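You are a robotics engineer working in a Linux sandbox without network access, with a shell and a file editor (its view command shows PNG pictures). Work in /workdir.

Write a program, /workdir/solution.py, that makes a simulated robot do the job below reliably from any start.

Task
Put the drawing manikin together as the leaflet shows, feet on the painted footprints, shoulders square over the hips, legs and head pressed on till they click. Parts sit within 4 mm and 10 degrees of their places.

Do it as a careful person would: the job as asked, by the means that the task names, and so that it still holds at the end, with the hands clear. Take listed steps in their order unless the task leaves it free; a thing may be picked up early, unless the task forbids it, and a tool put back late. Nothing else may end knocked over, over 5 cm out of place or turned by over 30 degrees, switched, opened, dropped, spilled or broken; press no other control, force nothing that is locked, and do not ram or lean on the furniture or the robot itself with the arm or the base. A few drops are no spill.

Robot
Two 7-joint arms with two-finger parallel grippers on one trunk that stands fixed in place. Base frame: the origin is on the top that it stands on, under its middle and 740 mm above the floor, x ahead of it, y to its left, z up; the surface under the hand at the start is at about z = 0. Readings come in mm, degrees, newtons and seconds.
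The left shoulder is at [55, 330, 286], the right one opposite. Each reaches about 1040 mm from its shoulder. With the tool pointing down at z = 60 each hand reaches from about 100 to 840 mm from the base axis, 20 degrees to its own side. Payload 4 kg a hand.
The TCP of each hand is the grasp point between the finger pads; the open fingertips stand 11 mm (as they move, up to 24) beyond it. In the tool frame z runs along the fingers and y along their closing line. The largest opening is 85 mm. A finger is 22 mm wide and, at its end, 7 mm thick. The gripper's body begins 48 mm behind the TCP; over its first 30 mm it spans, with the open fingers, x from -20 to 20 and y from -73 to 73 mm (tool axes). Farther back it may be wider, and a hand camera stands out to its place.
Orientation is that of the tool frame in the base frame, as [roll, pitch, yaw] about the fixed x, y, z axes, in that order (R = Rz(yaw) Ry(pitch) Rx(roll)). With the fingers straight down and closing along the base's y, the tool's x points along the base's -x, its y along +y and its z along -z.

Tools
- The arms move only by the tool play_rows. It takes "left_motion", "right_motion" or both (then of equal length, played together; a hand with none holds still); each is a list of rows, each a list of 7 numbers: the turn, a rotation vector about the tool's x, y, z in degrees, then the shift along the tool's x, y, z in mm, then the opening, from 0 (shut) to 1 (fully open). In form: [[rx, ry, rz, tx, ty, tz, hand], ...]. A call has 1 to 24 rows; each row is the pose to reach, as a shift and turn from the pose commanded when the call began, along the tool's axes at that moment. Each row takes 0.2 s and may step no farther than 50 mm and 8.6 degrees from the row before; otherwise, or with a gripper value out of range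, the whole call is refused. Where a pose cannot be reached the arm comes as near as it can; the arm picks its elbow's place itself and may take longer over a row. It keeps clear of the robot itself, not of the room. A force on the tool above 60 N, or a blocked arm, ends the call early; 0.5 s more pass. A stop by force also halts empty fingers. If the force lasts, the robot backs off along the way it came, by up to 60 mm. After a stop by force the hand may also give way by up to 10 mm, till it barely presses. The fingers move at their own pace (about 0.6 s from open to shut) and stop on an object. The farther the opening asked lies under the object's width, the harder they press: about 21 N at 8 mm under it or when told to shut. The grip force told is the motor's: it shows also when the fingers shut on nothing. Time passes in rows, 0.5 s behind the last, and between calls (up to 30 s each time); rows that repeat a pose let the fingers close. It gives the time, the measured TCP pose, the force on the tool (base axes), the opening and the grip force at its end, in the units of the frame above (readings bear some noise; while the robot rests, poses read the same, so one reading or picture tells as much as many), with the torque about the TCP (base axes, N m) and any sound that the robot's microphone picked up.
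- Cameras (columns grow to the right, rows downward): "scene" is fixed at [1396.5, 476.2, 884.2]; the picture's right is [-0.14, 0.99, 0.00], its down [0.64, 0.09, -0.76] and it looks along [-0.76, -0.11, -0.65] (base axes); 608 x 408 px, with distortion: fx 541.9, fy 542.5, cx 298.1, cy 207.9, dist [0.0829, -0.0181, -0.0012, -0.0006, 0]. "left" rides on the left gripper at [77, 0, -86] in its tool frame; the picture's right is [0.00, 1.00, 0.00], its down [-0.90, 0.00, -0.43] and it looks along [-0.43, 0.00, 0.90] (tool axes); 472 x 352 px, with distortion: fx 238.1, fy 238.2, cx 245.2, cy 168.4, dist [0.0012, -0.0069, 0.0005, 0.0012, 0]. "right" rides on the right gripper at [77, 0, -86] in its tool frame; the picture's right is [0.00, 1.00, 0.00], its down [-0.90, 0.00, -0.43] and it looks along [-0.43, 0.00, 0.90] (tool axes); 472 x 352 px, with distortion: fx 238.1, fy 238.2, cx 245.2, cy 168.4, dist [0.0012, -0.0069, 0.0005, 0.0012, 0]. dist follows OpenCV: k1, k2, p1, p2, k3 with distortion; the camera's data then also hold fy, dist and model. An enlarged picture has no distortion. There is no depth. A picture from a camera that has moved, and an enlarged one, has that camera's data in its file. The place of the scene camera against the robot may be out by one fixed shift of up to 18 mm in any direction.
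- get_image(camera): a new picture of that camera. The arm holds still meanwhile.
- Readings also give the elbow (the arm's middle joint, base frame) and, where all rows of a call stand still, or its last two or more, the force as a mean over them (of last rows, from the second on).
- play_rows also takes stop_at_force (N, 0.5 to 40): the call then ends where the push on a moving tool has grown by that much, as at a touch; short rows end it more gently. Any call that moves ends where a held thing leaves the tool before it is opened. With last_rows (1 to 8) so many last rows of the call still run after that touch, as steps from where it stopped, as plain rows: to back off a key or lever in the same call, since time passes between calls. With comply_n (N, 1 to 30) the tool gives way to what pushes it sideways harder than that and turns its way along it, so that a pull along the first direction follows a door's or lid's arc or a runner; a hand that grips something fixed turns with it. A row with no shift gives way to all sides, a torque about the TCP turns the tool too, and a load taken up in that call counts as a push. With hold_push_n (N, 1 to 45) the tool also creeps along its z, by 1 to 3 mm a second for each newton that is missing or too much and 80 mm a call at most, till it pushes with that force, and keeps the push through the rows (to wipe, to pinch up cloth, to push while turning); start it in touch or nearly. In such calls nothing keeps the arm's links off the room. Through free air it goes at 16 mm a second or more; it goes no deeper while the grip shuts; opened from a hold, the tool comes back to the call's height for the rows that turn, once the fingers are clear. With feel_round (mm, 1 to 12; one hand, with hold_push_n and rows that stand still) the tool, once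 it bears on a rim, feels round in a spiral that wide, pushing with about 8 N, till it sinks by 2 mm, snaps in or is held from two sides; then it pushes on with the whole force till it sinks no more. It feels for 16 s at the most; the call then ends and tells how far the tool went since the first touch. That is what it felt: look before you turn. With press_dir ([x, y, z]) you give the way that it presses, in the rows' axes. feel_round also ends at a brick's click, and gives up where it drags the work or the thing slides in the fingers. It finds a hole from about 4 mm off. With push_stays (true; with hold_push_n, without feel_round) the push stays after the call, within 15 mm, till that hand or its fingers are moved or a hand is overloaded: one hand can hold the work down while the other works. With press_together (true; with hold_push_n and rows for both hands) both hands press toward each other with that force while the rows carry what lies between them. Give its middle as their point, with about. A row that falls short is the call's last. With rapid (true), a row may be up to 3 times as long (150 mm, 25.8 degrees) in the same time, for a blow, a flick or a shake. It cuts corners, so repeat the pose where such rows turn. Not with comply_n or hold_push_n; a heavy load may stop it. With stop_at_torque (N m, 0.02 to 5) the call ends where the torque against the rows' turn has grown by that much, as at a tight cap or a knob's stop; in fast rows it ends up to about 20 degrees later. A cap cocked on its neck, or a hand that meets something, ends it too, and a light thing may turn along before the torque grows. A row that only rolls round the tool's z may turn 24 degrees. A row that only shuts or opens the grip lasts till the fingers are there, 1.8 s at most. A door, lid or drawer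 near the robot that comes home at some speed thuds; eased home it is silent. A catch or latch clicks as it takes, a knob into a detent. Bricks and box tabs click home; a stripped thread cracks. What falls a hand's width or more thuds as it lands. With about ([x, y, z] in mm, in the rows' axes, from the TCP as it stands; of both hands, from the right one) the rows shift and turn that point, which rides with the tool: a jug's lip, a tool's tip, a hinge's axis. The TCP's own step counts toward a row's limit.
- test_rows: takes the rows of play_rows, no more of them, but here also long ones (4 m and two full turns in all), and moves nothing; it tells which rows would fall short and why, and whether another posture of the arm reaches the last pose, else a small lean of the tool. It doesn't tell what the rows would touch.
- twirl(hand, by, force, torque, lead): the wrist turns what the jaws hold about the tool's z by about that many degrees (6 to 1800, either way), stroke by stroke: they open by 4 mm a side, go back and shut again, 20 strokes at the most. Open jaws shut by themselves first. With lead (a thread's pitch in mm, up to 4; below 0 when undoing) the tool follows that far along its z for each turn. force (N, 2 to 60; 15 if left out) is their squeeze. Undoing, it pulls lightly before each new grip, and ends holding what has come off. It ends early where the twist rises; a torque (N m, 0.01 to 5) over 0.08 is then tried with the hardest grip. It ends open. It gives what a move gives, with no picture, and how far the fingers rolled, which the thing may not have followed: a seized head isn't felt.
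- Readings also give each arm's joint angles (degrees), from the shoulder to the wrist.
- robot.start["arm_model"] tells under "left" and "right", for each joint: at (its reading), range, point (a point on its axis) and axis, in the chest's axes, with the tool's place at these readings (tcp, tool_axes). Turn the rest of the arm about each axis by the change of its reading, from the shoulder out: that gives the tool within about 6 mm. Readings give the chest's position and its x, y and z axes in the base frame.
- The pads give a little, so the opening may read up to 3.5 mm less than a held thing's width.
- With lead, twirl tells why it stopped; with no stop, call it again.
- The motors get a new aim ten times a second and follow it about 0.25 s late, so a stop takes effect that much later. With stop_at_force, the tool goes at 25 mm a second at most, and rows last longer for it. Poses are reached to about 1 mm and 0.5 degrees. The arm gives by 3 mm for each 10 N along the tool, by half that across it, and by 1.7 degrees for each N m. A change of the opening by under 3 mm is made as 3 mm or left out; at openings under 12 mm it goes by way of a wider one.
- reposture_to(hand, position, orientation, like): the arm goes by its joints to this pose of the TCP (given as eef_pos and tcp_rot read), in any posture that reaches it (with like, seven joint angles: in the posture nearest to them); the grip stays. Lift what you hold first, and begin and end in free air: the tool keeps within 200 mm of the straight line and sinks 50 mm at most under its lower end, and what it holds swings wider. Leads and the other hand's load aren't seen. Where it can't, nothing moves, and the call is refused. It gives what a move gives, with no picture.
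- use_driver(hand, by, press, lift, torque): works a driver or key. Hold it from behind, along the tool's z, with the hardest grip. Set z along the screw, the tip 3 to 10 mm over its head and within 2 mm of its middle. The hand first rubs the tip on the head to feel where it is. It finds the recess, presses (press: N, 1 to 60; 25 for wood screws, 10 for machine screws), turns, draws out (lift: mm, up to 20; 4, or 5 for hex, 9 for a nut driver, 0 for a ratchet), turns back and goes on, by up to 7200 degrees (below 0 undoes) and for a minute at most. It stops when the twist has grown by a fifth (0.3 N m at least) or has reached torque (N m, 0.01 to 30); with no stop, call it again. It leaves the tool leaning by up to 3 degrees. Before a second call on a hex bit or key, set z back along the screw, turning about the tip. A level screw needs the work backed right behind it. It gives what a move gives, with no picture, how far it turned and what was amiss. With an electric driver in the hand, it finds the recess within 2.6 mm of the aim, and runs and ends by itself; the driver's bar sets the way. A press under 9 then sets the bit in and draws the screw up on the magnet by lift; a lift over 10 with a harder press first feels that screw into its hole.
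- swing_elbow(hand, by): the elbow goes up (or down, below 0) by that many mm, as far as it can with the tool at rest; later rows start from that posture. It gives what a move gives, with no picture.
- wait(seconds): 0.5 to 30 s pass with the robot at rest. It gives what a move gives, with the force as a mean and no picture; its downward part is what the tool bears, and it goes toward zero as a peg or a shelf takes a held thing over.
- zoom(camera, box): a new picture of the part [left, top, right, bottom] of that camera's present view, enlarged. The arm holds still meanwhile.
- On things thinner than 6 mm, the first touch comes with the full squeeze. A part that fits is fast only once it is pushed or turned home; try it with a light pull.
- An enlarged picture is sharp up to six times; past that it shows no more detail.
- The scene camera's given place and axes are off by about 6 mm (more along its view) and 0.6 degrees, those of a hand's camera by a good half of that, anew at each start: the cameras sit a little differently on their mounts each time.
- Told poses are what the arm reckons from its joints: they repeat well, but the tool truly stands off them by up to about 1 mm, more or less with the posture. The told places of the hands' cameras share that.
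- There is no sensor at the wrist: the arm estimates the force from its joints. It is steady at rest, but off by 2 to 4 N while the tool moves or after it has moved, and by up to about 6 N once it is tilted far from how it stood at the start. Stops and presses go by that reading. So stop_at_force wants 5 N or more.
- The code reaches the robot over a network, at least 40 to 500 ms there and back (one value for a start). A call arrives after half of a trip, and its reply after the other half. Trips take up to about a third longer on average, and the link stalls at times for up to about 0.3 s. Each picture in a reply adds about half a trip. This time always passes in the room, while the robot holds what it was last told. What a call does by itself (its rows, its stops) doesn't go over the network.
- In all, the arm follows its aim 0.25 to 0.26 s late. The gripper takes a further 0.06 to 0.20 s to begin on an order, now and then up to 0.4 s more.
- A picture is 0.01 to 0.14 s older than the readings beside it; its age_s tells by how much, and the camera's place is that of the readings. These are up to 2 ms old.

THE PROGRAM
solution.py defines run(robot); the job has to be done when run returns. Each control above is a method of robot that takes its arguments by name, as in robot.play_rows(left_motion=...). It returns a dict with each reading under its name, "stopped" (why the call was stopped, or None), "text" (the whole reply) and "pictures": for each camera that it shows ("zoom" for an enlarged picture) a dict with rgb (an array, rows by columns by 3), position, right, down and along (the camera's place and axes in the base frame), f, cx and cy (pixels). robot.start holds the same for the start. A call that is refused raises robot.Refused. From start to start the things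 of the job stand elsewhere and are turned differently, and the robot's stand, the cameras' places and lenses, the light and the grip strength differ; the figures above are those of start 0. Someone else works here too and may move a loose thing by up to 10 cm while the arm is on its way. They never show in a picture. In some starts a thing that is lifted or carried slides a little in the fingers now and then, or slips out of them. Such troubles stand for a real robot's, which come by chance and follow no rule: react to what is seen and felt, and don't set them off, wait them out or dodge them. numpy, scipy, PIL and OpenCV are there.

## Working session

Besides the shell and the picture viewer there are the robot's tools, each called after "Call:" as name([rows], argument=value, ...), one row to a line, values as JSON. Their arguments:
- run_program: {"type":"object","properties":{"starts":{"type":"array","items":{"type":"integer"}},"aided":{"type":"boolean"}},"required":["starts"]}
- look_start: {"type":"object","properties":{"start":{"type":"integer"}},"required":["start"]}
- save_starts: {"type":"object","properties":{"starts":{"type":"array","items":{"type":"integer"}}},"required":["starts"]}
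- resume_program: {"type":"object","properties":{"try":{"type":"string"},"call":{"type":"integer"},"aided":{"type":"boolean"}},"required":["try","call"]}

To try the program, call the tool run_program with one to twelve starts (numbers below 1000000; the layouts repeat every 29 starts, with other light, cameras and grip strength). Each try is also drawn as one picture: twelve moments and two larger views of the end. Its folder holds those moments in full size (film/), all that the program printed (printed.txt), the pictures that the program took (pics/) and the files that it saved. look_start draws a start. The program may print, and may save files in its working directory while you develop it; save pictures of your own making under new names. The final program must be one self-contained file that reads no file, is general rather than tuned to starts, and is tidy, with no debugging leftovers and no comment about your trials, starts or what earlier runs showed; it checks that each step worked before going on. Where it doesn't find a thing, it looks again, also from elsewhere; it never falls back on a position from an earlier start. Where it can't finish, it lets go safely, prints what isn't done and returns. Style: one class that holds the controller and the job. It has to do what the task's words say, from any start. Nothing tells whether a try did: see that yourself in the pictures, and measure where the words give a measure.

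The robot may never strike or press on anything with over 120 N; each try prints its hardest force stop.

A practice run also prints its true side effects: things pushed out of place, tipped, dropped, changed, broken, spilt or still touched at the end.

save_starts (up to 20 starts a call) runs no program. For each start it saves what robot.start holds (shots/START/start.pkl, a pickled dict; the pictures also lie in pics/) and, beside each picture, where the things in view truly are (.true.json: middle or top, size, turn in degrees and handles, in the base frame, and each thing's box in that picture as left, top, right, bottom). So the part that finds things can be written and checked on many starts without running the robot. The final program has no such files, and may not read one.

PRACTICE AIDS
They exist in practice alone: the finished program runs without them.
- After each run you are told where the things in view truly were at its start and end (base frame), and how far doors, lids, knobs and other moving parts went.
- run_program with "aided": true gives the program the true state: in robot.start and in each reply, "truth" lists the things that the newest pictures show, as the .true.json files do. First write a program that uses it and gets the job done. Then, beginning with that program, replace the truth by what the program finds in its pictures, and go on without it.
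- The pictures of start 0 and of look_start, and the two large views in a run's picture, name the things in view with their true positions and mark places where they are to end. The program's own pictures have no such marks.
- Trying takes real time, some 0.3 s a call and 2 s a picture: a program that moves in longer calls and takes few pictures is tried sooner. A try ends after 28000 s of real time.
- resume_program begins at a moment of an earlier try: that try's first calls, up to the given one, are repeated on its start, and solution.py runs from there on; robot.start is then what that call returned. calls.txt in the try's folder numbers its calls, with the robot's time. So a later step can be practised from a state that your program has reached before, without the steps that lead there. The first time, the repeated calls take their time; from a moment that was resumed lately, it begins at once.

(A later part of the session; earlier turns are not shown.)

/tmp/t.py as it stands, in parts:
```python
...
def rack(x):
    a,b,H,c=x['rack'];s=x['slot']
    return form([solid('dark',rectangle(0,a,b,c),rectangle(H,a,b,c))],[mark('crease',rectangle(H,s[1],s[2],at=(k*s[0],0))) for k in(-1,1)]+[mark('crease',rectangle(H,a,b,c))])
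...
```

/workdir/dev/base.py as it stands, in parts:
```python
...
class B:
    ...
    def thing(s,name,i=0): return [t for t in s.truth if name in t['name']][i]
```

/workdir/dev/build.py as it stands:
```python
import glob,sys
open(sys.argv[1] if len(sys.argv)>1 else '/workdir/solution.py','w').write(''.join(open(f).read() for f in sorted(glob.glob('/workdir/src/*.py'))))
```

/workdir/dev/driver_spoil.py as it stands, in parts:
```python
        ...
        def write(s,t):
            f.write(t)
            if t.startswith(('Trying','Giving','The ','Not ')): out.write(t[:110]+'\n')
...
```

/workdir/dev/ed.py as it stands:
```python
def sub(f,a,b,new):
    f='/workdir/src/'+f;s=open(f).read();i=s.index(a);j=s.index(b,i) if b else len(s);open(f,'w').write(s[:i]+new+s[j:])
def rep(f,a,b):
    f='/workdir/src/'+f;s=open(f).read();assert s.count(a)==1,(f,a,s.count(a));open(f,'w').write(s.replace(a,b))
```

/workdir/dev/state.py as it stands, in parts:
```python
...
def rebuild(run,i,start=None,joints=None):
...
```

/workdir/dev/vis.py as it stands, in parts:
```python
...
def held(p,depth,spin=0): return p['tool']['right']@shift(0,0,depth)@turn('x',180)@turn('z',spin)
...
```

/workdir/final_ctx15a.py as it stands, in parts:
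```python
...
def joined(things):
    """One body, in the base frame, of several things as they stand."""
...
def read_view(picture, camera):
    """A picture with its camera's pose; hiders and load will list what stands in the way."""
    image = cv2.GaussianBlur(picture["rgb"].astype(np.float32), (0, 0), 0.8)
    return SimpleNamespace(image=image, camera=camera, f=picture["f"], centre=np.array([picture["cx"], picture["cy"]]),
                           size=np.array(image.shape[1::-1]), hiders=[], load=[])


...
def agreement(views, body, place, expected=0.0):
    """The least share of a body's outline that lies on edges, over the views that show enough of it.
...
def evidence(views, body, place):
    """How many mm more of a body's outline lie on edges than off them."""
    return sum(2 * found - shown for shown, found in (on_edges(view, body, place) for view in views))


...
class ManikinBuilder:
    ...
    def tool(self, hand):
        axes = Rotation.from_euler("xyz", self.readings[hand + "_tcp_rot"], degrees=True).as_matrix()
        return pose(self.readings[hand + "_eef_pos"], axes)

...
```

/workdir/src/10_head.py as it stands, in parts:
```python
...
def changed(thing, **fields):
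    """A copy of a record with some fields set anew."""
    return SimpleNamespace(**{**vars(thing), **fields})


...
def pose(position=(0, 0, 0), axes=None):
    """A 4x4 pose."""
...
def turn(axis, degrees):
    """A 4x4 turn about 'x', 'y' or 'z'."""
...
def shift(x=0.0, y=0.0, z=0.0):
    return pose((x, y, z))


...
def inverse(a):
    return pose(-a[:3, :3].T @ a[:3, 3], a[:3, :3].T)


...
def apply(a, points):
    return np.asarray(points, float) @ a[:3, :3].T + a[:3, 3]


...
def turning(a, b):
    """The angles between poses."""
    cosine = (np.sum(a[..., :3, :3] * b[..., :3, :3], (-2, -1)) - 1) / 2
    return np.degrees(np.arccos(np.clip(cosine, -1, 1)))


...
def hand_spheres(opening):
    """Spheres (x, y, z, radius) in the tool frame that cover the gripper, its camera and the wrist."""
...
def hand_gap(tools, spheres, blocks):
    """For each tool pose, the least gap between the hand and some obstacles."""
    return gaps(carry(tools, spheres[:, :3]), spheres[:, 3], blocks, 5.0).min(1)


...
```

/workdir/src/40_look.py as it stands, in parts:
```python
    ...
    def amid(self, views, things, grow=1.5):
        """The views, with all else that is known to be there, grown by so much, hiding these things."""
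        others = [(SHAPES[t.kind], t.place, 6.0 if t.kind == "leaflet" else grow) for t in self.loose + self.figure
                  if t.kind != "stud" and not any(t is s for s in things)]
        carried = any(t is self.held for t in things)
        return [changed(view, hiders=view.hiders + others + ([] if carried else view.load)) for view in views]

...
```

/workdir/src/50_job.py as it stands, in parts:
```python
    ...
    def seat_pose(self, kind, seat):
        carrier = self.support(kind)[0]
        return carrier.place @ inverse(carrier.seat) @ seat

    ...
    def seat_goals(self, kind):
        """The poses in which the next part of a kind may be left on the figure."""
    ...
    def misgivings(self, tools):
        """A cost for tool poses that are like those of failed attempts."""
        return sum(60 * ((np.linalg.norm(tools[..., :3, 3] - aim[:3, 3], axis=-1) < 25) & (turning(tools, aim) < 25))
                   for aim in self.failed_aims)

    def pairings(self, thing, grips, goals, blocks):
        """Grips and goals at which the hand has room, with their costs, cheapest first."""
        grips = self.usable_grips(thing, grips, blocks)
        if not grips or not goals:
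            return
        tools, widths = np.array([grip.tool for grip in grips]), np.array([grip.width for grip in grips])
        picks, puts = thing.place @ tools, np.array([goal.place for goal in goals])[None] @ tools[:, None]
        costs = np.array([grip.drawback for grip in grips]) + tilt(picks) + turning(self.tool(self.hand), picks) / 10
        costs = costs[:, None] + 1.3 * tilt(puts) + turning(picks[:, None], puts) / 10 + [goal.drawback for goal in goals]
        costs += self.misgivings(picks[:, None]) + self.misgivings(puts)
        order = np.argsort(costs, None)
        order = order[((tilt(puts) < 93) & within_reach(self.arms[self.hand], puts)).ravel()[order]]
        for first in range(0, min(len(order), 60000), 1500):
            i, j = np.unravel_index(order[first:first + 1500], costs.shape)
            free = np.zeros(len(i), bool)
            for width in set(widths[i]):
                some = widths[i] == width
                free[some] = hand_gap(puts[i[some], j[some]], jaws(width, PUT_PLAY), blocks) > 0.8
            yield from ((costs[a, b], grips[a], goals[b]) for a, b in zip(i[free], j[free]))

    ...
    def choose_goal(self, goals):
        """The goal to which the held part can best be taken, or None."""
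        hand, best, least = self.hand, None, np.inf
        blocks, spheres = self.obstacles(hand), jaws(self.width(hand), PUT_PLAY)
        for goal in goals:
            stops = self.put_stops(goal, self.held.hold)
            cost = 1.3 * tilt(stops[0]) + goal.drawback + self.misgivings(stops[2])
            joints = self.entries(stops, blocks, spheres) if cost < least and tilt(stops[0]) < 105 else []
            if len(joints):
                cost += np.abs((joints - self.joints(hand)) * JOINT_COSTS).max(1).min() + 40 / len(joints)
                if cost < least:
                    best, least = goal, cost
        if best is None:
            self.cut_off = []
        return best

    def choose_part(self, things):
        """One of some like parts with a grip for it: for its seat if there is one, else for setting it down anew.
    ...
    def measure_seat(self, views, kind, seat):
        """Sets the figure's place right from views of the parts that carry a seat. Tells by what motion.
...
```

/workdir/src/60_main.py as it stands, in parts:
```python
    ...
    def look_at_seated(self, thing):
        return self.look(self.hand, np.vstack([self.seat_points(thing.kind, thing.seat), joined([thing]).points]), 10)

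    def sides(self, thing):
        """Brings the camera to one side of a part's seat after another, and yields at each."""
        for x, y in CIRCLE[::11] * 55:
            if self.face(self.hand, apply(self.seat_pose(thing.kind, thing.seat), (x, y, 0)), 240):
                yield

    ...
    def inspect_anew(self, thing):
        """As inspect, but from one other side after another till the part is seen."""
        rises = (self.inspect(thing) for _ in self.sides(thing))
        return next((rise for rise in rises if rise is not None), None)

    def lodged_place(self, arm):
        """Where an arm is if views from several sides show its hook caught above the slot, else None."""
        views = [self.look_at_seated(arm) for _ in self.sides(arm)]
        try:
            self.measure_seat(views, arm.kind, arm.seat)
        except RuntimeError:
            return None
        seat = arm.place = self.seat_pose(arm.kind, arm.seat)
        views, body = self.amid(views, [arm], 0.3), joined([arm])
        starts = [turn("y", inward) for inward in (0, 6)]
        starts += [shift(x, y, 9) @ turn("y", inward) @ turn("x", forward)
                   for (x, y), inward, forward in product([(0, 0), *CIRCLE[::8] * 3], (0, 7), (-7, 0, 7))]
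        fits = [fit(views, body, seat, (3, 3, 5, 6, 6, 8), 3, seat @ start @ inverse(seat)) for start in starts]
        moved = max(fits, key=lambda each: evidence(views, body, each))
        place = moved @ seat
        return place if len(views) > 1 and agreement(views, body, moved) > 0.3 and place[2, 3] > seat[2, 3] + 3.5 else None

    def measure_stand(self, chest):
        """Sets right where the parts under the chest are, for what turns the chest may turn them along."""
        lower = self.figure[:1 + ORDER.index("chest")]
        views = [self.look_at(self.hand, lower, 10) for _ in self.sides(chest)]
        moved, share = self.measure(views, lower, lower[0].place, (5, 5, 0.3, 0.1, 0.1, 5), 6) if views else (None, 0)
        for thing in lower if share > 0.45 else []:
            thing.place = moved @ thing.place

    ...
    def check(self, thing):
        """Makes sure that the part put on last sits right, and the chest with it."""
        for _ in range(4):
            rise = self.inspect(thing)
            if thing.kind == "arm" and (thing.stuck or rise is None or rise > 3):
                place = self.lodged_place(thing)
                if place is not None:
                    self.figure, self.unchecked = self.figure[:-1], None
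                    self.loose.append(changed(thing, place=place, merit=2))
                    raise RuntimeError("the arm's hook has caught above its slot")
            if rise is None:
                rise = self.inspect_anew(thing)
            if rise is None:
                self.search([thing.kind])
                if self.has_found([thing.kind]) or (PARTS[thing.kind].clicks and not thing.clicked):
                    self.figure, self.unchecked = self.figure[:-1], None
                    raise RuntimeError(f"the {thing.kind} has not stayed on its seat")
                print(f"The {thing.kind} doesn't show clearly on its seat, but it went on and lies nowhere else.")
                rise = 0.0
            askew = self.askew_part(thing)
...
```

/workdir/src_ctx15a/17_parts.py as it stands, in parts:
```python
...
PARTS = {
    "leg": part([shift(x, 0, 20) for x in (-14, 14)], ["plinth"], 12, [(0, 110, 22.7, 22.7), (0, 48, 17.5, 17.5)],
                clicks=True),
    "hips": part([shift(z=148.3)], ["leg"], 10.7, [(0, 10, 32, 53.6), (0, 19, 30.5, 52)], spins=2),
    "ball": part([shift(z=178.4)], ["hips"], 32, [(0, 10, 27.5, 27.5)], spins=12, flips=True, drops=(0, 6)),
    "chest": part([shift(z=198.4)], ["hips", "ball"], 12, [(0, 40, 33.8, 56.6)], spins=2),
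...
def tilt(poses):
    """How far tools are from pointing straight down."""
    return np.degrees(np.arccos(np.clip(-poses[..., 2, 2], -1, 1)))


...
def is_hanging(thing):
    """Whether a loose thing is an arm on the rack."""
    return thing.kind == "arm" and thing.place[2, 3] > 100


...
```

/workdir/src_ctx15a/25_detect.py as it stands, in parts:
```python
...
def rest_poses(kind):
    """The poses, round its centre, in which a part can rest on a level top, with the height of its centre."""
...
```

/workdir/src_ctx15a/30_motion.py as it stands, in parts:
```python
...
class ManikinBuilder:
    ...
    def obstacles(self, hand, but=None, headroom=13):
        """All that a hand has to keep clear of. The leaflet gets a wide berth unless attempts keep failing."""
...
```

View /tmp/a.png

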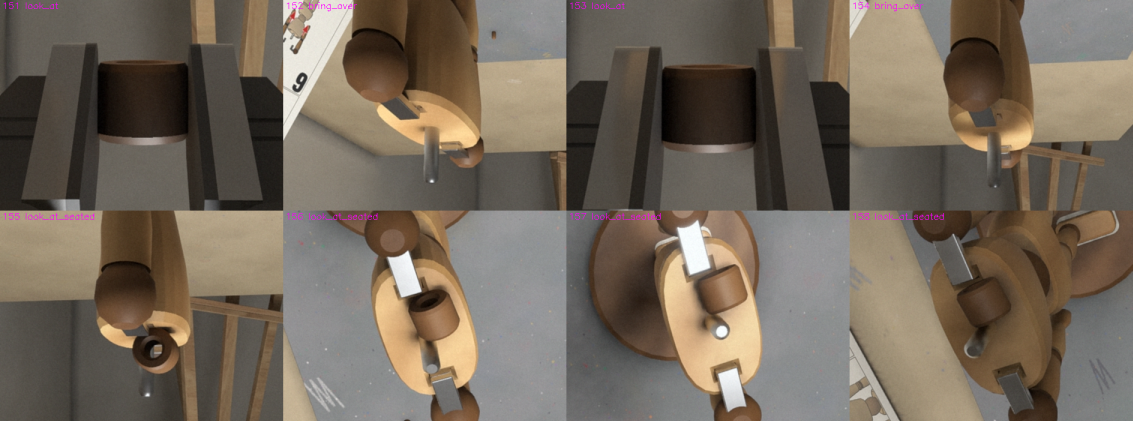

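```bash
cd /workdir; sed -n 140,305p src/40_look.py; grep -n "is_hanging" src/*.py; cat dev/fake.py | head -60; cat dev/show.py; cat dev/driver.py | head -120
```

```text
        """A body's pose, moved along the line of sight till it touches the ground."""
        for _ in range(3):
            points, centre = apply(place, body.points), apply(place, body.centre)
            height = centre[2] - 0.9 * (points[:, 2] - self.ground(points)).min()
            place = pose(on_level(view, project(view, centre)[0], height) - centre) @ place
        return place

    def identify(self, hand, view, spot, presumed=None):
        """What a view shows at a spot, where some known part may be presumed.

        Tells the part, or None, and whether there is any wood at all."""
        small = shrunk(view, min(1.2 * project(view, spot)[1] / view.f, 1.0))
        maps, pixel = self.wood_in(hand, small), project(small, spot)[0]
        patch = min(wood_patches(small, maps), default=None,
                    key=lambda patch: cdist([pixel[::-1]], np.argwhere(patch.mask)).min())
        guesses = [presumed] if presumed else []
        if patch is not None:
            maps = np.where(cv2.dilate(patch.mask.astype(np.uint8), disc(3))[..., None], maps, np.minimum(maps, 0))
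            if patch.area < 90:
                guesses.append(SimpleNamespace(kind="stud", place=pose(on_level(small, patch.pixel, 15) - 5 * UP)))
        found = [self.refine(view, small, maps, guess, 0.7) for guess in guesses]
        if patch is not None and patch.area > 60 and not any(t.upright and t.merit > 1.62 for t in found):
            found += [self.refine(view, small, maps, guess) for guess in self.guesses(small, maps, patch)]
            found.sort(key=lambda thing: -thing.merit)
            found += [self.refine(view, small, maps, thing, 0.75) for thing in found[:2]]
        return max((thing for thing in found if thing.sound), key=lambda thing: thing.merit, default=None), patch is not None

    def missing(self):
        """The kinds of the parts that the figure still lacks, in their order."""
        left = list(ORDER)
        for thing in self.figure[1:]:
            left.remove(thing.kind)
        return left

    def sought(self):
        """The kinds of the parts that may be lying about."""
        return self.missing() + ([self.unchecked.kind] if self.unchecked else [])

    def forget(self, thing):
        self.loose = [t for t in self.loose if t is not thing]

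    def recheck(self, hand, thing, strict):
        """Looks whether a known part is still where it was. Unless strict, a poor view doesn't overrule a good one."""
        self.forget(thing)
        points = apply(thing.place, SHAPES[thing.kind].points)
        found, wood = self.identify(hand, self.look(hand, points, 22), points.mean(0), thing)
        if wood and not strict and (found is None or found.merit < min(thing.merit, SURE)):
            found = thing
        elif found is not None and found.kind == thing.kind:
            place = min((found.place @ same for same in symmetries(thing.kind)), key=lambda p: turning(p, thing.place))
            thing.place, thing.merit, found = place, found.merit, thing
        self.loose += [found] if found else []

    def check_rack(self, hand, whole):
        """Looks for arms at those slots of the rack in which none is known; a hook may have lodged askew there."""
        for slot in self.board @ RACK_SLOTS:
            arm = SimpleNamespace(kind="arm", place=slot)
            if all(apart(t.place, slot)[0] > 25 for t in self.loose) and in_sight(whole, joined([arm]).points).all():
                views = self.amid([self.look_at(hand, [arm], 15)], [arm])
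                askew = [slot @ shift(z=8) @ turn("z", angle) @ inverse(slot) for angle in (-18, 0, 18)]
                moved, share = best_fit(views, joined([arm]), slot, (3, 3, 3, 5, 5, 10), 4, 0.7, askew)
                if share > 0.45:
                    self.loose.append(changed(arm, place=moved @ slot, merit=2))

    def take_grey(self, hand, whole):
        """Notes the tint that the grey board has in a hand's camera."""
        bare = board_top(whole, self.board) & uncovered(self.amid([whole], [])[0]) & (whole.image.max(2) < 245)
        if bare.sum() > 6000:
            self.grey[hand] = np.median(tints(whole.image[bare]), 0)

    def scan(self, hand, target=None):
        """Brings what is known of the parts in a hand's sight up to date, or of those round one part only."""
        whole = self.look(hand)
        if target is None and len(self.overviews) < 7:
            self.overviews.append(whole)
            self.find_leaflet()
        self.take_grey(hand, whole)
        if target is None and not self.has_found(["arm"]):
            self.check_rack(hand, whole)

        def wanted(point):
            return target is None or np.linalg.norm((point - target.place[:3, 3])[:2]) < 150

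        for thing in [t for t in self.loose if t.kind in PARTS and not is_hanging(t) and wanted(t.place[:3, 3])]:
            if thing is target or in_sight(self.amid([whole], [thing])[0], joined([thing]).points).mean() > 0.9:
                self.recheck(hand, thing, thing is target)
        tried = []
        for _ in range(20):
            patches = [patch for patch in wood_patches(whole, self.wood_in(hand, whole))
                       if wanted(patch.middle) and patch.area > (0 if target else 60)
                       and not any((mask & patch.mask).sum() > 0.7 * (mask | patch.mask).sum() for mask in tried)]
            if not patches:
                break
            tried.append(patches[0].mask)
            found, _ = self.identify(hand, self.look(hand, patches[0].corners, 25), patches[0].middle)
            self.loose += [found] if found else []

    # ------------------------------------------------------------ the workplace

    def fixtures(self):
        """The things that go with the board."""
        return self.figure + [t for t in self.loose if t.kind == "rack" or is_hanging(t)]

    def place_board(self, board):
        for thing in self.fixtures():
            thing.place = board @ inverse(self.board) @ thing.place
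        self.board = self.workplace = board

    def fit_board(self, views, doubt, reach, enough):
        """Lays the board and what goes with it on the edges in some views. Tells how well they agree."""
        things = [SimpleNamespace(kind="board", place=self.board)] + self.fixtures()
        moved, share = self.measure(views, things, self.board, doubt, reach, enough)
        self.place_board(level(moved @ self.board))
        return share

    def locate_board(self, hand, spans=(50, 50, 7)):
        """Sets the board's place right from a hand's camera. Tells whether the board shows there."""
        whole, before = self.look(hand), self.board
        board, share = best_stand([changed(whole, hiders=whole.hiders + whole.load)], board_pairs(8), before, spans, (5, 5, 1))
        if share > 0.2:
            self.place_board(board)
            self.fit_board([whole], (8, 8, 0.1, 0.05, 0.05, 2), 16, 0.0)
            views = [whole] + [self.look_at(hand, [t], 20) for t in self.fixtures()
                               if t.kind not in PARTS and in_sight(whole, joined([t]).points).mean() > 0.5]
            if self.fit_board(views, (3, 3, 0.5, 0.05, 0.05, 1), 5, 0.7) > 0.25:
                return True
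        self.place_board(before)
        return False

    def find_board_again(self):
        """Looks whether the board has been shifted with all that stands on it; the room stays where it is."""
        workplace, self.surprises = self.workplace, 0
        found = self.face(self.hand, apply(self.board, STATIONS[0]), 400) and self.locate_board(self.hand, (110, 110, 14))
        self.workplace = workplace
        if found:
            self.scan(self.hand)

    def look_at_scene(self):
        height, width = self.robot.start["pictures"]["scene"]["rgb"].shape[:2]
        picture = self.call("zoom", camera="scene", box=[0, 0, width, height])["pictures"]["zoom"]
        axes = np.column_stack([picture[name] for name in ("right", "down", "along")])
        return read_view(picture, squared(pose(picture["position"], axes)))

    def find_workplace(self):
        """Finds the board, roughly from where the cameras are and then closely with the hand that is farther off."""
        scene, views = self.look_at_scene(), [self.look(hand) for hand in HANDS]
        rough, _ = best_stand([shrunk(view, 0.5) for view in [scene] + views], board_pairs(20), shift(440),
                              (440, 800, 180), (20, 20, 4))
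        rough, _ = best_stand([scene], board_pairs(8), rough, (40, 40, 6), (5, 5, 1))
        self.place_board(rough)
        self.near, self.far = sorted(HANDS, key=lambda hand: np.linalg.norm(self.arms[hand].shoulder - rough[:3, 3]))
        self.hand, end = self.far, np.sign(apply(inverse(rough), self.arms[self.far].shoulder)[0])
        for x in (170, 260, 80):
            if self.face(self.far, apply(rough, (end * x, 0, 10)), 400):
                self.calibrate(self.far)
                if self.locate_board(self.far):
                    scene.camera = self.board @ inverse(rough) @ scene.camera
                    self.overviews = [scene] + views
                    return
        raise RuntimeError("the work board is not to be seen")

    def find_leaflet(self):
        """Finds the leaflet behind the board in all the wide views taken so far."""
        place, _ = best_stand(self.overviews, leaflet_pairs(10), self.board @ shift(y=230), (300, 70, 21), (10, 10, 3))
        place, _ = best_stand(self.overviews, leaflet_pairs(5), place, (12, 12, 3), (3, 3, 1))
        self.loose = [t for t in self.loose if t.kind != "leaflet"] + [SimpleNamespace(kind="leaflet", place=place)]
src/17_parts.py:52:def is_hanging(thing):
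src/40_look.py:223:        for thing in [t for t in self.loose if t.kind in PARTS and not is_hanging(t) and wanted(t.place[:3, 3])]:
src/40_look.py:241:        return self.figure + [t for t in self.loose if t.kind == "rack" or is_hanging(t)]
src/50_job.py:209:        if share < (0.3 if is_hanging(thing) else 0.42):
src/50_job.py:214:        if thing.kind in LIMBS and not is_hanging(thing):
src/60_main.py:205:        in_reach = distance < 850 and not any(map(is_hanging, things))
src/60_main.py:215:        hung = is_hanging(changed(thing, place=thing.rest))
"""stand-in for the robot: kinematics, ray-cast pictures, crude grasping, seating, slips"""
import pickle,json,os
from exp import *
COL={'light':(200,155,104),'dark':(112,85,66),'steel':(150,152,158),'black':(35,35,38),'white':(235,235,235),'hole':(25,18,12),'grey':(128,128,128)}
def load_truth(k):
    T={}
    for c in['scene','left','right']:
        for t in json.load(open(f'/workdir/shots/{k}/pics/000_{c}.true.json'))['things']: T[(t['name'],tuple(t['centre']))]=t
    return list(T.values())
def render(items,C,f,c,size):
    W,H=size;v=SimpleNamespace(camera=C,f=f,centre=np.array(c),size=np.array(size))
    u=np.stack(np.meshgrid((np.arange(W)-c[0])/f,(np.arange(H)-c[1])/f),-1);rays=(u@C[:3,:2].T+C[:3,2]).astype(np.float32)
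    depth=np.where(rays[...,2]<-.01,-C[2,3]/np.minimum(rays[...,2],-.01),1e5);im=np.empty((H,W,3),np.float32);im[:]=(178,160,134);L=unit((.3,.4,1))
    for body,place in items:
        back=inverse(place);eye=apply(back,C[:3,3])
        for pc in body.pieces:
            m=paint(v,apply(place,pc.points),blank(v))>0
            if not m.any(): continue
            pl=pc.planes[pc.planes[:,:3]@eye+pc.planes[:,3]>0]
            if not len(pl): continue
            n=(pl[:,:3]@place[:3,:3].T).astype(np.float32);t=(-(pl[:,:3]@eye+pl[:,3])).astype(np.float32)/np.minimum(rays[m]@n.T,-1e-3)
            k=t.argmax(1);d=np.minimum(t[np.arange(len(k)),k],np.linalg.norm(pc.points-eye,axis=1).max());ok=d<depth[m];idx=tuple(a[ok] for a in np.nonzero(m))
            depth[idx]=d[ok];im[idx]=np.array(COL[pc.tone])*(.62+.38*np.clip(n[k[ok]]@L,-.3,1))[:,None]
        for mk in body.marks:
            if mk.tone=='crease': continue
            P=apply(place,mk.points+mk.lift*(abs(mk.lift[2])>1)*.0);nz=place[:3,:3]@unit(mk.lift)
            if (C[:3,3]-P[0])@nz<=0: continue
            m=paint(v,P,blank(v))>0;t=((P[0]+place[:3,:3]@mk.lift-C[:3,3])@nz)/np.minimum(rays[m]@nz,-1e-3)
            ok=np.abs(t-depth[m])<1.;im[tuple(a[ok] for a in np.nonzero(m))]=COL[mk.tone]
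    return np.clip(cv2.GaussianBlur(im,(0,0),.5)+np.random.default_rng(0).normal(0,1.5,im.shape),0,255).astype(np.uint8)
class Fake:
    class Refused(Exception): pass
    def __init__(s,k,slip=(),lying=(),seed=0):
        s.rng=np.random.default_rng(seed);s.slip=list(slip)
        s.start=pickle.load(open(f'/workdir/shots/{k}/start.pkl','rb'));T=s.start['truth']=load_truth(k)
        s.r={k:v for k,v in s.start.items() if k not in('pictures','truth','arm_model')}
        chest=pose(s.start['chest position'],np.array(s.start['chest axes']).T);s.arms={h:read_arm(s.start['arm_model'][h],chest,s.r[h+'_joint angles']) for h in HANDS}
        b=[t for t in T if kind_of(t)=='board'][0];s.board=pose([*b['centre'][:2],0])@turn('z',b['yaw'])
        s.things=[SimpleNamespace(kind=kind_of(t),place=s.guess(t)) for t in T if kind_of(t) not in('board','plinth','arm')]
        s.plinth=s.board@PLINTH_ON_BOARD
        s.things+=[SimpleNamespace(kind=a,place=b) for a,b in[('rack',s.board@RACK_ON_BOARD),('plinth',s.plinth),('board',s.board)]+[('arm',s.board@x) for x in RACK_SLOTS]]
        for kind in PARTS:
            while sum(t.kind==kind for t in s.things)<ORDER.count(kind): s.things.append(SimpleNamespace(kind=kind,place=s.board@shift(-150,-90,10)));print('ADDED',kind)
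        for kind in lying: s.scatter([t for t in s.things if t.kind==kind][0],apply(s.board,(0,0,0)),250)
        s.held=s.also=None;s.r['clock']=0.;s.repost=0;s.text=''
        for h in HANDS: s.put(h,np.array(s.r[h+'_joint angles'],float),0)
    def ground(s,p): return 10.*(np.abs(apply(inverse(s.board),p)[...,:2])<(380,150)).all(-1)
    def guess(s,t):
        k=kind_of(t)
        if k not in PARTS or t['tilt']<8 or t['tilt']>170: return true_pose(t)
        b=SHAPES[k];mid=(b.points.min(0)+b.points.max(0))/2;ext=np.diff(t['foot_top_z'])[0]
        R=min(rest_poses(k),key=lambda R:abs(np.degrees(np.arccos(R[2,2].clip(-1,1)))-t['tilt'])+abs(np.ptp(apply(R,b.points)[:,2])-ext))
        R=turn('z',t['yaw'])@pose(axes=R[:3,:3])@pose(-mid);return settled(b,pose(t['centre'])@R,s.ground)
    def scatter(s,t,near,r):
        b=SHAPES[t.kind];rests=[R for R in rest_poses(t.kind) if abs(R[2,2])<.9]
        for _ in range(500):
            P=settled(b,pose(near*(1,1,0)+[*s.rng.uniform(-r,r,2),10])@turn('z',s.rng.uniform(0,15))@rests[s.rng.integers(len(rests))],s.ground)
            sp=body_spheres(b,P);y=apply(inverse(s.board),sp[:,:3])[:,1]
            if y.max()<150 and y.min()>-220 and gaps(sp[None,:,:3],sp[:,3],[x for o in s.things if o is not t and o.kind not in('board','leaflet') for x in body_blocks(SHAPES[o.kind],o.place)]).min()>3: break
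        t.place=P;print('FAKE scatter',t.kind,(inverse(s.board)@P)[:3,3],'up',P[2,:3])
import sys,pickle,numpy as np,cv2
def sheet(ims,cols,path='/tmp/a.png',scale=1):
    h=max(i.shape[0] for i in ims);w=max(i.shape[1] for i in ims);rows=(len(ims)+cols-1)//cols
    W=np.zeros((h*rows,w*cols,3),np.uint8)
    for k,i in enumerate(ims): W[(k//cols)*h:(k//cols)*h+i.shape[0],(k%cols)*w:(k%cols)*w+i.shape[1]]=i
    if scale!=1: W=cv2.resize(W,None,fx=scale,fy=scale,interpolation=cv2.INTER_AREA if scale<1 else cv2.INTER_CUBIC)
    cv2.imwrite(path,W[...,::-1])
if __name__=='__main__':
    L=pickle.load(open(sys.argv[1],'rb'));idx=eval(sys.argv[2]) if len(sys.argv)>2 and sys.argv[2]!='-' else range(len(L))
    ims=[]
    for i in idx:
        im=L[i]['rgb'].copy();cv2.putText(im,f"{i} {L[i].get('tag','')}",(3,14),0,.5,(255,0,255),1);ims.append(im)
    sheet(ims,int(sys.argv[3]) if len(sys.argv)>3 else 3,scale=float(sys.argv[4]) if len(sys.argv)>4 else 1)
import sys; sys.path.insert(0,'/workdir/dev')
import exp
from exp import *
NF=15
def run(robot):
    out=sys.stdout;f=open('detail.txt','w',buffering=1)
    class Tee:
        def write(s,t):
            f.write(t)
            if t.startswith(('Trying','Giving','The ','Not ')): out.write(t[:110]+'\n')
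        def flush(s): pass
    sys.stdout=Tee()
    class Short(Logged):
        def step(s):
            if len(s.failed_aims)>=NF: s.wedged=True;raise RuntimeError('enough')
            super().step()
    b=Short(robot)
    try: b.build()
    except Exception: traceback.print_exc(file=f);raise
    finally:
        b.save();sys.stdout=out;print('clock',b.readings['clock'])
```

```bash
cd /workdir; cp -r src src_ctx16a; cat dev/exp.py | cut -c1-220; cat dev/ed.py; cat dev/state.py | cut -c1-200 | head -40
```

```text
"""truth-aided development subclass with logging"""
import pickle,time,glob,sys,traceback
for f in sorted(glob.glob('/workdir/src/*.py')): 
    pass
SRC=''.join(open(f).read() for f in sorted(glob.glob('/workdir/src/*.py')))
open('/tmp/built_%d.py'%__import__('os').getpid(),'w').write(SRC)
exec(compile(SRC,'/tmp/built_%d.py'%__import__('os').getpid(),'exec'))
np.set_printoptions(precision=1,suppress=True,linewidth=170)
def down(p,yaw,tilt=0): return pose(p)@turn('z',yaw)@turn('y',tilt)@turn('x',180)
def kind_of(t): return t['name'].split()[-1]
def true_pose(t):
    k=kind_of(t);P=pose([*t['centre'][:2],t['foot_top_z'][0]])@turn('z',t['yaw'])
    if k=='leg': P=P@shift(0,9.9,0)
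    if k=='arm': P=pose([*t['centre'][:2],135.3])@turn('z',t['yaw'])@shift(-11.4,0,0)@turn('y',3)
    if k=='leaflet': P=P@shift(0,-96.5,0)
    return P
class Logged(ManikinBuilder):
    quiet=False
    def __init__(s,robot):
        super().__init__(robot);s.log=[];s.t0=time.time()
    def call(s,name,**k):
        r=super().call(name,**k)
        if name=='zoom': s.pic=dict(r['pictures']['zoom']);s.pic['truth']=r.get('truth');return r
        h=k.get('hand') or ('left' if 'left_motion' in k else 'right')
        if 'clock' in r and not s.quiet:
            opt={a:b for a,b in k.items() if not a.endswith('motion') and a not in('hand','position','orientation','like','press_dir')}
            print(f"{r['clock']:6.1f}",name[:4],h[0],len(k.get(h+'_motion',[])),opt or '',s.tool(h)[:3,3],'q',np.round(s.joints(h)).astype(int),'F',np.array(r[h+'_contact_force']),'w',s.width(h),r.get(h+'_gripper_force')
        return r
    def look(s,hand,*a,**k):
        v=super().look(hand,*a,**k);p=s.pic
        p.update(tag=sys._getframe(1).f_code.co_name,hand=hand,tool={h:s.tool(h) for h in HANDS},joints={h:s.joints(h) for h in HANDS},width={h:s.width(h) for h in HANDS},mount=s.mount[hand],grey=s.grey.get(hand),board=s
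                 things=[(t.kind,t.place.copy(),w) for w,l in(('loose',s.loose),('figure',s.figure),('held',[s.held] if s.held else [])) for t in l],clock=s.readings['clock'])
        s.log.append(p);return v
    def measure(s,views,things,pivot,doubt,*a,**k):
        m,share=super().measure(views,things,pivot,doubt,*a,**k);d=inverse(pivot)@m@pivot
        if not s.quiet and sys._getframe(1).f_code.co_name!='refine': print('       fit',sys._getframe(1).f_code.co_name,len(s.log)-1,[t.kind for t in things],d[:3,3],Rotation.from_matrix(d[:3,:3]).as_rotvec(degrees=True
        return m,share
    def identify(s,hand,view,spot,known=None):
        t0=time.time();t,wood=super().identify(hand,view,spot,known);presumed=[known] if known else [];s.log[-1].update(spot=spot,presumed=[(p.kind,p.place.copy()) for p in presumed],missing=s.sought(),found=t and (t.kin
        print('       identify',len(s.log)-1,apply(inverse(s.board),spot).round(),[p.kind for p in presumed],'->',t and (t.kind,apply(inverse(s.board)@t.place,SHAPES[t.kind].centre),t.place[2,:3].round(2).tolist(),round(
    def choose_grip(s,thing,grips,goals):
        t0=time.time();g=super().choose_grip(thing,grips,goals)
        print('===== grip',thing.kind,len(goals),g and ('cost',round(g.cost),'width',g.width,'at',g.tool[:3,3],'z',g.tool[:3,2],'y',g.tool[:3,1],'tilt',round(float(tilt(thing.place@g.tool)))),round(time.time()-t0,1));ret
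    def report(s):
        print('BOARD',s.board[:2,3],round(heading(s.board),1),'mounts',[((s.mount[h]-CAMERA_MOUNT)[:3,3],round(float(s.mount_share[h]),2)) for h in HANDS])
        for t in s.loose:
            P=SHAPES[t.kind].points;print('LOOSE',t.kind,apply(t.place,(P.min(0)+P.max(0))/2),'yaw',round(heading(t.place)),'tilt',round(float(np.degrees(np.arccos(np.clip(t.place[2,2],-1,1))))))
    def save(s): pickle.dump(s.log,open('log.pkl','wb'))
class X(Logged):
    def from_truth(s):
        T=s.robot.start['truth'];b=[t for t in T if kind_of(t)=='board'][0];s.board=pose([*b['centre'][:2],0])@turn('z',b['yaw'])
        s.loose=[SimpleNamespace(kind=kind_of(t),place=true_pose(t)) for t in T if kind_of(t) not in('board','plinth')]
        s.loose.append(SimpleNamespace(kind='rack',place=s.board@shift(250,80,10)))
        s.figure=[SimpleNamespace(kind='plinth',place=s.board@shift(0,30,10))]
        s.near,s.far=HANDS if s.board[1,3]>0 else HANDS[::-1]
def sub(f,a,b,new):
    f='/workdir/src/'+f;s=open(f).read();i=s.index(a);j=s.index(b,i) if b else len(s);open(f,'w').write(s[:i]+new+s[j:])
def rep(f,a,b):
    f='/workdir/src/'+f;s=open(f).read();assert s.count(a)==1,(f,a,s.count(a));open(f,'w').write(s.replace(a,b))
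"""rebuild a builder from a log entry"""
from fake import *
def rebuild(run,i,start=None,joints=None):
    L=pickle.load(open(f'/workdir/runs/{run}/log.pkl','rb'));p=L[i];k=int(run.split('start')[1])
    F=Fake(start if start is not None else (k if os.path.exists(f'/workdir/shots/{k}') else k%29));b=Logged(F)
    for h in HANDS:
        q=np.array((joints or {}).get(h,p.get('joints',{}).get(h,F.r[h+'_joint angles'])),float)
        if not(joints and h in joints): q=approach(b.arms[h],q[None],p['tool'][h],8)[0][0]
        F.r[h+'_grip_width']=p['width'][h];b.opening[h]=p['width'][h];b.readings.update(F.put(h,q,0))
    b.board=b.workplace=p['board'];b.near,b.far=HANDS if b.board[1,3]>0 else HANDS[::-1];b.hand=p['hand']
    b.loose=[SimpleNamespace(kind=a,place=P) for a,P,w in p['things'] if w=='loose']
    b.figure=[SimpleNamespace(kind=a,place=P,seat=np.eye(4)) for a,P,w in p['things'] if w=='figure']
    for t in b.figure[1:]: t.seat=min(PARTS[t.kind].seats,key=lambda s:apart(b.figure[0].place@s,t.place)[0])
    return b,F,L
```

```bash
cd /workdir/dev; cat > e16a.py <<'EOF'
from ed import *
rep('17_parts.py','''def is_hanging(thing):
    """Whether a loose thing is an arm on the rack."""
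    return thing.kind == "arm" and thing.place[2, 3] > 100
''','''def is_aloft(thing):
    """Whether a loose thing is an arm on the rack, or a part that has lodged on the figure."""
    return thing.place[2, 3] > 100


def awkwardness(kind, tools):
    """A cost for putting a part down at some tool poses; a camera that looks level can't tell how far off a round part is."""
    return 1.3 * tilt(tools) + 4 * (PARTS[kind].spins > 2) * np.maximum(tilt(tools @ CAMERA_MOUNT) - 55, 0)
''')
import re,glob
for f in glob.glob('/workdir/src/*.py'):
    s=open(f).read();open(f,'w').write(s.replace('is_hanging','is_aloft'))
rep('50_job.py','costs[:, None] + 1.3 * tilt(puts) + turning(picks[:, None], puts) / 10 + [goal.drawback for goal in goals]\n        costs += self',
 'costs[:, None] + awkwardness(thing.kind, puts) + turning(picks[:, None], puts) / 10\n        costs += [goal.drawback for goal in goals] + self')
rep('50_job.py','cost = 1.3 * tilt(stops[0]) + goal','cost = awkwardness(self.held.kind, stops[0]) + goal')
rep('60_main.py','hung = is_aloft(changed','hung = thing.kind == "arm" and is_aloft(changed')
sub('60_main.py','    def lodged_place','    def measure_stand','''    def lodged_place(self, thing):
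        """Where an arm or the neck is if views from several sides show it caught beside its seat, else None."""
        views = [self.look_at_seated(thing) for _ in self.sides(thing)]
        try:
            self.measure_seat(views, thing.kind, thing.seat)
        except RuntimeError:
            return None
        seat = thing.place = self.seat_pose(thing.kind, thing.seat)
        views, body = self.amid(views, [thing], 0.3), SHAPES[thing.kind]
        fits = hook_fits if thing.kind == "arm" else ring_fits
        place = max(fits(views, thing), key=lambda each: evidence(views, body, each))
        off = apply(inverse(seat) @ place, (0, 0, 0) if thing.kind == "arm" else body.centre)
        caught = off[2] > 3.5 if thing.kind == "arm" else np.hypot(*off[:2]) > 8
        return place if caught and len(views) > 1 and agreement(views, body, place) > 0.3 else None

''')
rep('60_main.py','''            if thing.kind == "arm" and (thing.stuck or rise is None or rise > 3):''','''            if thing.kind in ("arm", "neck") and (thing.stuck or rise is None or rise > 3):''')
rep('60_main.py','''raise RuntimeError("the arm's hook has caught above its slot")''','''raise RuntimeError(f"the {thing.kind} has lodged beside its seat")''')
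s=open('/workdir/src/25_detect.py').read()
s=s.rstrip('\n')+'''


def hook_fits(views, arm):
    """An arm's poses, fitted to some views, with its hook in the slot or caught above it."""
    seat = arm.place
    starts = [turn("y", inward) for inward in (0, 6)]
    starts += [shift(x, y, 9) @ turn("y", inward) @ turn("x", forward)
               for (x, y), inward, forward in product([(0, 0), *CIRCLE[::8] * 3], (0, 7), (-7, 0, 7))]
    return [fit(views, joined([arm]), seat, (3, 3, 5, 6, 6, 8), 3, seat @ start @ inverse(seat)) @ seat for start in starts]


def ring_fits(views, ring):
    """A bored part's poses, fitted to some views, on its peg or resting beside it."""
    starts = [shift(x, y) @ rest for x, y in [*CIRCLE[::4] * 11, *CIRCLE[2::4] * 17] for rest in rest_poses(ring.kind)[::2]]
    places = [ring.place @ start for start in [np.eye(4)] + starts]
    return [fit(views, joined([changed(ring, place=place)]), pose(apply(place, SHAPES[ring.kind].centre)),
                (4, 4, 1.5, 6, 6, 15)) @ place for place in places]
'''
open('/workdir/src/25_detect.py','w').write(s)
EOF
python3 e16a.py; sed -n 150,175p ../src/25_detect.py; grep -n "^class" ../src/*.py
cat > neck298.py <<'EOF'
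from state import *
def V(b,p):
    v=read_view(p,p['tool'][p['hand']]@p['mount']);v.hiders=[(s(p['width'][h]),p['tool'][h],1.5) for h in HANDS for s in(finger_pads,finger_links)];return v
def test(run,ids):
    b,F,L=rebuild(run,ids[0]);neck=[t for t in b.figure if t.kind=='neck'][0]
    vs=[V(b,L[i]) for i in ids];b.sides=lambda t:range(len(vs));it=iter(vs);b.look_at_seated=lambda t:next(it)
    t=time.time();p=b.lodged_place(neck)
    if p is None: print('not lodged',time.time()-t);return
    d=inverse(neck.place)@p;print('LODGED',apply(d,SHAPES['neck'].centre),d[:3,2].round(2).tolist(),time.time()-t)
    neck.place=p;v=b.amid(vs,[neck],.3);print([round(agreement([x],joined([neck]),np.eye(4)),2) for x in v])
    b.figure=b.figure[:-1];b.loose.append(neck);neck.merit=2
    th,g=b.choose_part([neck]);print(g.firm)
print([ (r[2,2].round(2)) for r in rest_poses('neck')])
test('045_start298',[156,157,158])
for i in (149,):
    b,F,L=rebuild('045_start298',i);neck=[t for t in b.loose if t.kind=='neck'][0]
    th,g=b.choose_part([neck]);t=th.place@g.tool
    print('pick cam tilt',tilt(t@CAMERA_MOUNT),'puts',sorted({(round(float(tilt(go.place@g.tool))),round(float(tilt(go.place@g.tool@CAMERA_MOUNT)))) for go in b.seat_goals('neck')}))
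EOF
OMP_NUM_THREADS=1 python3 neck298.py
```

```text
                turned_poses.append(place)
    return turned_poses


def difference(kind, a, b):
    """The angle between two poses of a part, as far as it shows."""
    if PARTS[kind].spins > 2:
        angle = angle_between(a[:3, 2], b[:3, 2])
        return min(angle, 180 - angle) if PARTS[kind].flips else angle
    return turning(a @ np.array(symmetries(kind)), b).min()


def settled(body, place, ground):
    """Where a body comes to rest when it is let down; ground gives the heights under points."""
    for _ in range(6):
        points, centre = apply(place, body.points), apply(place, body.centre)
        arms = points - centre
        lifts = np.column_stack([np.ones(len(arms)), arms[:, 1], -arms[:, 0]])
        step = linprog((1, 0, 0), -lifts, points[:, 2] - ground(points), bounds=[(None, None)] + [(-0.1, 0.1)] * 2).x
        place = pose(centre + step[0] * UP, Rotation.from_rotvec((*step[1:], 0)).as_matrix()) @ pose(-centre) @ place
    return place


def hook_fits(views, arm):
    """An arm's poses, fitted to some views, with its hook in the slot or caught above it."""
    seat = arm.place
../src/30_motion.py:5:class ManikinBuilder:
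[np.float64(1.0), np.float64(0.0), np.float64(0.0), np.float64(0.0), np.float64(0.0), np.float64(0.0), np.float64(0.0), np.float64(0.0), np.float64(0.0), np.float64(0.0), np.float64(0.0), np.float64(0.0), np.float64(0.0)]
       fit measure_seat -1 ['chest'] [ 0.9 -0.4  1.1] [-0.2  0.1  1.2] 0.59
       fit measure_seat -1 ['chest'] [ 0.1 -0.  -0. ] [-0.  -0.  -0.7] 0.72
LODGED [10.4 -5.2  7.6] [1.0, 0.04, 0.06] 42.09920120239258
[np.float64(0.9), np.float64(0.56), np.float64(0.94)]Traceback (most recent call last):
  File "/workdir/dev/neck298.py", line 14, in <module>
    test('045_start298',[156,157,158])
    ~~~~^^^^^^^^^^^^^^^^^^^^^^^^^^^^^^
  File "/workdir/dev/neck298.py", line 12, in test
    th,g=b.choose_part([neck]);print(g.firm)
         ~~~~~~~~~~~~~^^^^^^^^
  File "/tmp/built_17315.py", line 1954, in choose_part
    grip = self.choose_grip(thing, ways(thing), goals)
  File "/workdir/dev/exp.py", line 42, in choose_grip
    t0=time.time();g=super().choose_grip(thing,grips,goals)
                     ~~~~~~~~~~~~~~~~~~~^^^^^^^^^^^^^^^^^^^
  File "/tmp/built_17315.py", line 1911, in choose_grip
    for cost, grip, goal in self.pairings(thing, grips, goals, blocks):
                            ~~~~~~~~~~~~~^^^^^^^^^^^^^^^^^^^^^^^^^^^^^
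  File "/tmp/built_17315.py", line 1879, in pairings
    costs += [goal.drawback for goal in goals] + self.misgivings(picks[:, None]) + self.misgivings(puts)
             ~~~~~~~~~~~~~~~~~~~~~~~~~~~~~~~~~~^~~~~~~~~~~~~~~~~~~~~~~~~~~~~~~~~
TypeError: can only concatenate list (not "int") to list
```

```bash
cd /workdir/dev; cat > e16b.py <<'EOF'
from ed import *
rep('50_job.py','costs += [goal.drawback for goal in goals] + self.misgivings(picks[:, None]) + self.misgivings(puts)','costs += np.array([goal.drawback for goal in goals]) + self.misgivings(picks[:, None]) + self.misgivings(puts)')
sub('60_main.py','''            if thing.kind in ("arm", "neck") and''','''            if rise is None:
                self.search''','''            if thing.kind == "arm" and (thing.stuck or rise is None or rise > 3):
                self.check_not_lodged(thing)
            if rise is None:
                rise = self.inspect_anew(thing)
            if rise is None and thing.kind == "neck":
                self.check_not_lodged(thing)
''')
rep('60_main.py','''    def measure_stand(self''','''    def check_not_lodged(self, thing):
        """Makes sure that the part put on last hasn't lodged; else it counts as loose again."""
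        place = self.lodged_place(thing)
        if place is not None:
            self.figure, self.unchecked = self.figure[:-1], None
            self.loose.append(changed(thing, place=place, merit=2))
            raise RuntimeError(f"the {thing.kind} has lodged beside its seat")

    def measure_stand(self''')
EOF
python3 e16b.py; sed -i 's/^print(\[ (r.*//' neck298.py; (OMP_NUM_THREADS=1 python3 neck298.py &  OMP_NUM_THREADS=1 python3 arm300e.py 2>&1 | tail -20; wait); cat driver_spoil.py
```

```text
       fit measure_seat -1 ['chest'] [ 0.9 -0.4  1.1] [-0.2  0.1  1.2] 0.59
       fit measure_seat -1 ['chest'] [ 0.1 -0.  -0. ] [-0.  -0.  -0.7] 0.72
LODGED [10.4 -5.2  7.6] [1.0, 0.04, 0.06] 40.77359914779663
[np.float64(0.9), np.float64(0.56), np.float64(0.94)]
===== grip neck 72 ('cost', 328, 'width', 15, 'at', array([ 7.1, 17.6, 16.9]), 'z', array([-0.3, -0.8, -0.5]), 'y', array([-0.9,  0.4,  0. ]), 'tilt', 27) 1.6
True
===== grip neck 72 ('cost', 242, 'width', 15, 'at', array([ 7. , 17.6, 16.9]), 'z', array([-0.3, -0.8, -0.5]), 'y', array([-0.9,  0.4,  0. ]), 'tilt', 30) 1.3
pick cam tilt 55.97444858779275 puts [(60, 34), (60, 35), (120, 145), (120, 146)]
194 194
[5, 14, 21] (np.float64(0.7326923076923078), array([ 1.5,  0.6, -5.9]), [np.float64(0.75), np.float64(0.7153846153846154)])
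       fit measure_seat -1 ['chest'] [2.2 0.  1.1] [0.  0.1 4.7] 0.43
       fit measure_seat -1 ['chest'] [ 1.5 -1.8 -0. ] [-0.  -0.   1.5] 0.64
[365, 368, 370] 0 LODGED [2.7 1.  5.7] [-0.7  5.4  1.4] middle [ 406.4 -323.6  210.7] 12.2
  share [np.float64(0.36), np.float64(0.45), np.float64(0.89)]
       fit measure_seat -1 ['chest'] [ 2.1 -1.7  0.8] [0.1 0.1 1.2] 0.57
       fit measure_seat -1 ['chest'] [ 0.1 -0.1 -0. ] [ 0.  -0.   0.5] 0.61
[368, 370] 0 LODGED [2.  1.1 4.9] [-0.8  5.4  1.1] middle [ 406.4 -323.7  210.7] 10.9
  share [np.float64(0.45), np.float64(0.89)]
       fit measure_seat -1 ['chest'] [-0.2  0.   0.5] [ 0.1  0.1 -0.2] 0.66
       fit measure_seat -1 ['chest'] [-0.3  0.  -0. ] [ 0.  -0.   0.1] 0.65
[424, 426, 428] 0 LODGED [3.4 2.4 6.8] [-6.6 -0.5 -5.2] middle [ 402.2 -323.9  213.9] 11.1
  share [np.float64(0.52), np.float64(0.74), np.float64(0.38)]
       fit measure_seat -1 ['chest'] [ 0.2 -0.2  0.5] [-0.1 -0.1 -0.2] 0.67
       fit measure_seat -1 ['chest'] [ 0.3  0.1 -0. ] [-0.   0.   0.2] 0.65
[424, 426, 428] 1 not lodged 11.4
import sys; sys.path.insert(0,'/workdir/dev')
import exp
from exp import *
NF=15
def run(robot):
    out=sys.stdout;f=open('detail.txt','w',buffering=1)
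    class Tee:
        def write(s,t):
            f.write(t)
            if t.startswith(('Trying','Giving','The ','Not ')): out.write(t[:110]+'\n')
        def flush(s): pass
    sys.stdout=Tee()
    rng=np.random.default_rng(int(abs(sum(robot.start['left_joint angles']))*10))
    class Short(Logged):
        def step(s):
            if len(s.failed_aims)>=NF: s.wedged=True;raise RuntimeError('enough')
            super().step()
        spoiled=0
        def insert(s,goal):
            if s.held.kind=='arm' and s.spoiled<=sum(t.kind=='arm' for t in s.figure):
                s.spoiled+=1;a=rng.uniform(0,6.28);r=rng.uniform(3,5);d=np.array([r*np.cos(a),r*np.sin(a),0])
                print('The aim is spoiled by',d);goal.place=goal.place@shift(*d)
            super().insert(goal)
        def lodged_place(s,arm):
            p=super().lodged_place(arm);print('The look round gives',None if p is None else (inverse(arm.place)@p)[:3,3]);return p
    b=Short(robot)
    try: b.build()
    except Exception: traceback.print_exc(file=f);raise
    finally:
        b.save();sys.stdout=out;print('clock',b.readings['clock'])
```

```bash
cd /workdir; python3 dev/build.py; wc -l solution.py; python3 -m pyflakes solution.py 2>&1 | head; python3 -c "import ast;ast.parse(open('solution.py').read())"; awk 'length>130' solution.py | wc -l; grep -n "open(\|pickle\|truth" solution.py; cp solution.py final_ctx16a.py; rm -r src_ctx16a; cp -r src src_ctx16a; ls runs | grep -c "start3[1-4][0-9]"; ls runs | grep "start3[1-4][0-9]"
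```

```text
2501 solution.py
python3.13: No module named pyflakes
2
2
044_start314
044_start315
```

```bash
cd /workdir; awk 'length>130 {print FILENAME": "FNR": "$0}' src/*.py; cat dev/build.py
```

```text
src/30_motion.py: 407:             narrow, room = min(opening, self.opening[hand]), hand_gap(np.array(goals), hand_spheres(opening), self.obstacles(hand))
src/50_job.py: 87:         for play, margin, run_up, drawback in ((PICK_PLAY, 1.2, 70, 0), (PICK_PLAY / 2, 0.4, 70, 90), (PICK_PLAY / 2, 0.4, 35, 180)):
import glob,sys
open(sys.argv[1] if len(sys.argv)>1 else '/workdir/solution.py','w').write(''.join(open(f).read() for f in sorted(glob.glob('/workdir/src/*.py'))))
```

```bash
cd /workdir/dev; python3 - <<'EOF'
from ed import *
rep('30_motion.py','''            narrow, room = min(opening, self.opening[hand]), hand_gap(np.array(goals), hand_spheres(opening), self.obstacles(hand))
''','''            narrow = min(opening, self.opening[hand])
            room = hand_gap(np.array(goals), hand_spheres(opening), self.obstacles(hand))
''')
rep('50_job.py','''((PICK_PLAY, 1.2, 70, 0), (PICK_PLAY / 2, 0.4, 70, 90), (PICK_PLAY / 2, 0.4, 35, 180)):''','''((PICK_PLAY, 1.2, 70, 0), (PICK_PLAY / 2, 0.4, 70, 90),
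                                               (PICK_PLAY / 2, 0.4, 35, 180)):''')
EOF
cd ..; python3 dev/build.py; cat > /tmp/names.py <<'EOF'
import ast,builtins,re
s=open('/workdir/solution.py').read();t=ast.parse(s)
defined=set(dir(builtins))
for n in ast.walk(t):
    if isinstance(n,(ast.FunctionDef,ast.ClassDef)): defined.add(n.name)
    elif isinstance(n,ast.arg): defined.add(n.arg)
    elif isinstance(n,ast.Name) and isinstance(n.ctx,ast.Store): defined.add(n.id)
    elif isinstance(n,ast.alias): defined.add((n.asname or n.name).split('.')[0])
    elif isinstance(n,ast.ExceptHandler) and n.name: defined.add(n.name)
print('undefined',{n.id for n in ast.walk(t) if isinstance(n,ast.Name) and n.id not in defined})
print('unused',[n.name for n in ast.walk(t) if isinstance(n,ast.FunctionDef) and len(re.findall(r'\b'+n.name+r'\b',s))<2])
m={n.name for n in ast.walk(t) if isinstance(n,ast.FunctionDef)}|{n.attr for n in ast.walk(t) if isinstance(n,ast.Attribute) and isinstance(n.ctx,ast.Store)}
print('attrs',{n.attr for n in ast.walk(t) if isinstance(n,ast.Attribute) and isinstance(n.value,ast.Name) and n.value.id=='self' and n.attr not in m})
EOF
python3 /tmp/names.py; cp solution.py final_ctx16a.py; rm -r src_ctx16a; cp -r src src_ctx16a
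```

```text
undefined set()
unused ['__init__']
attrs set()
```

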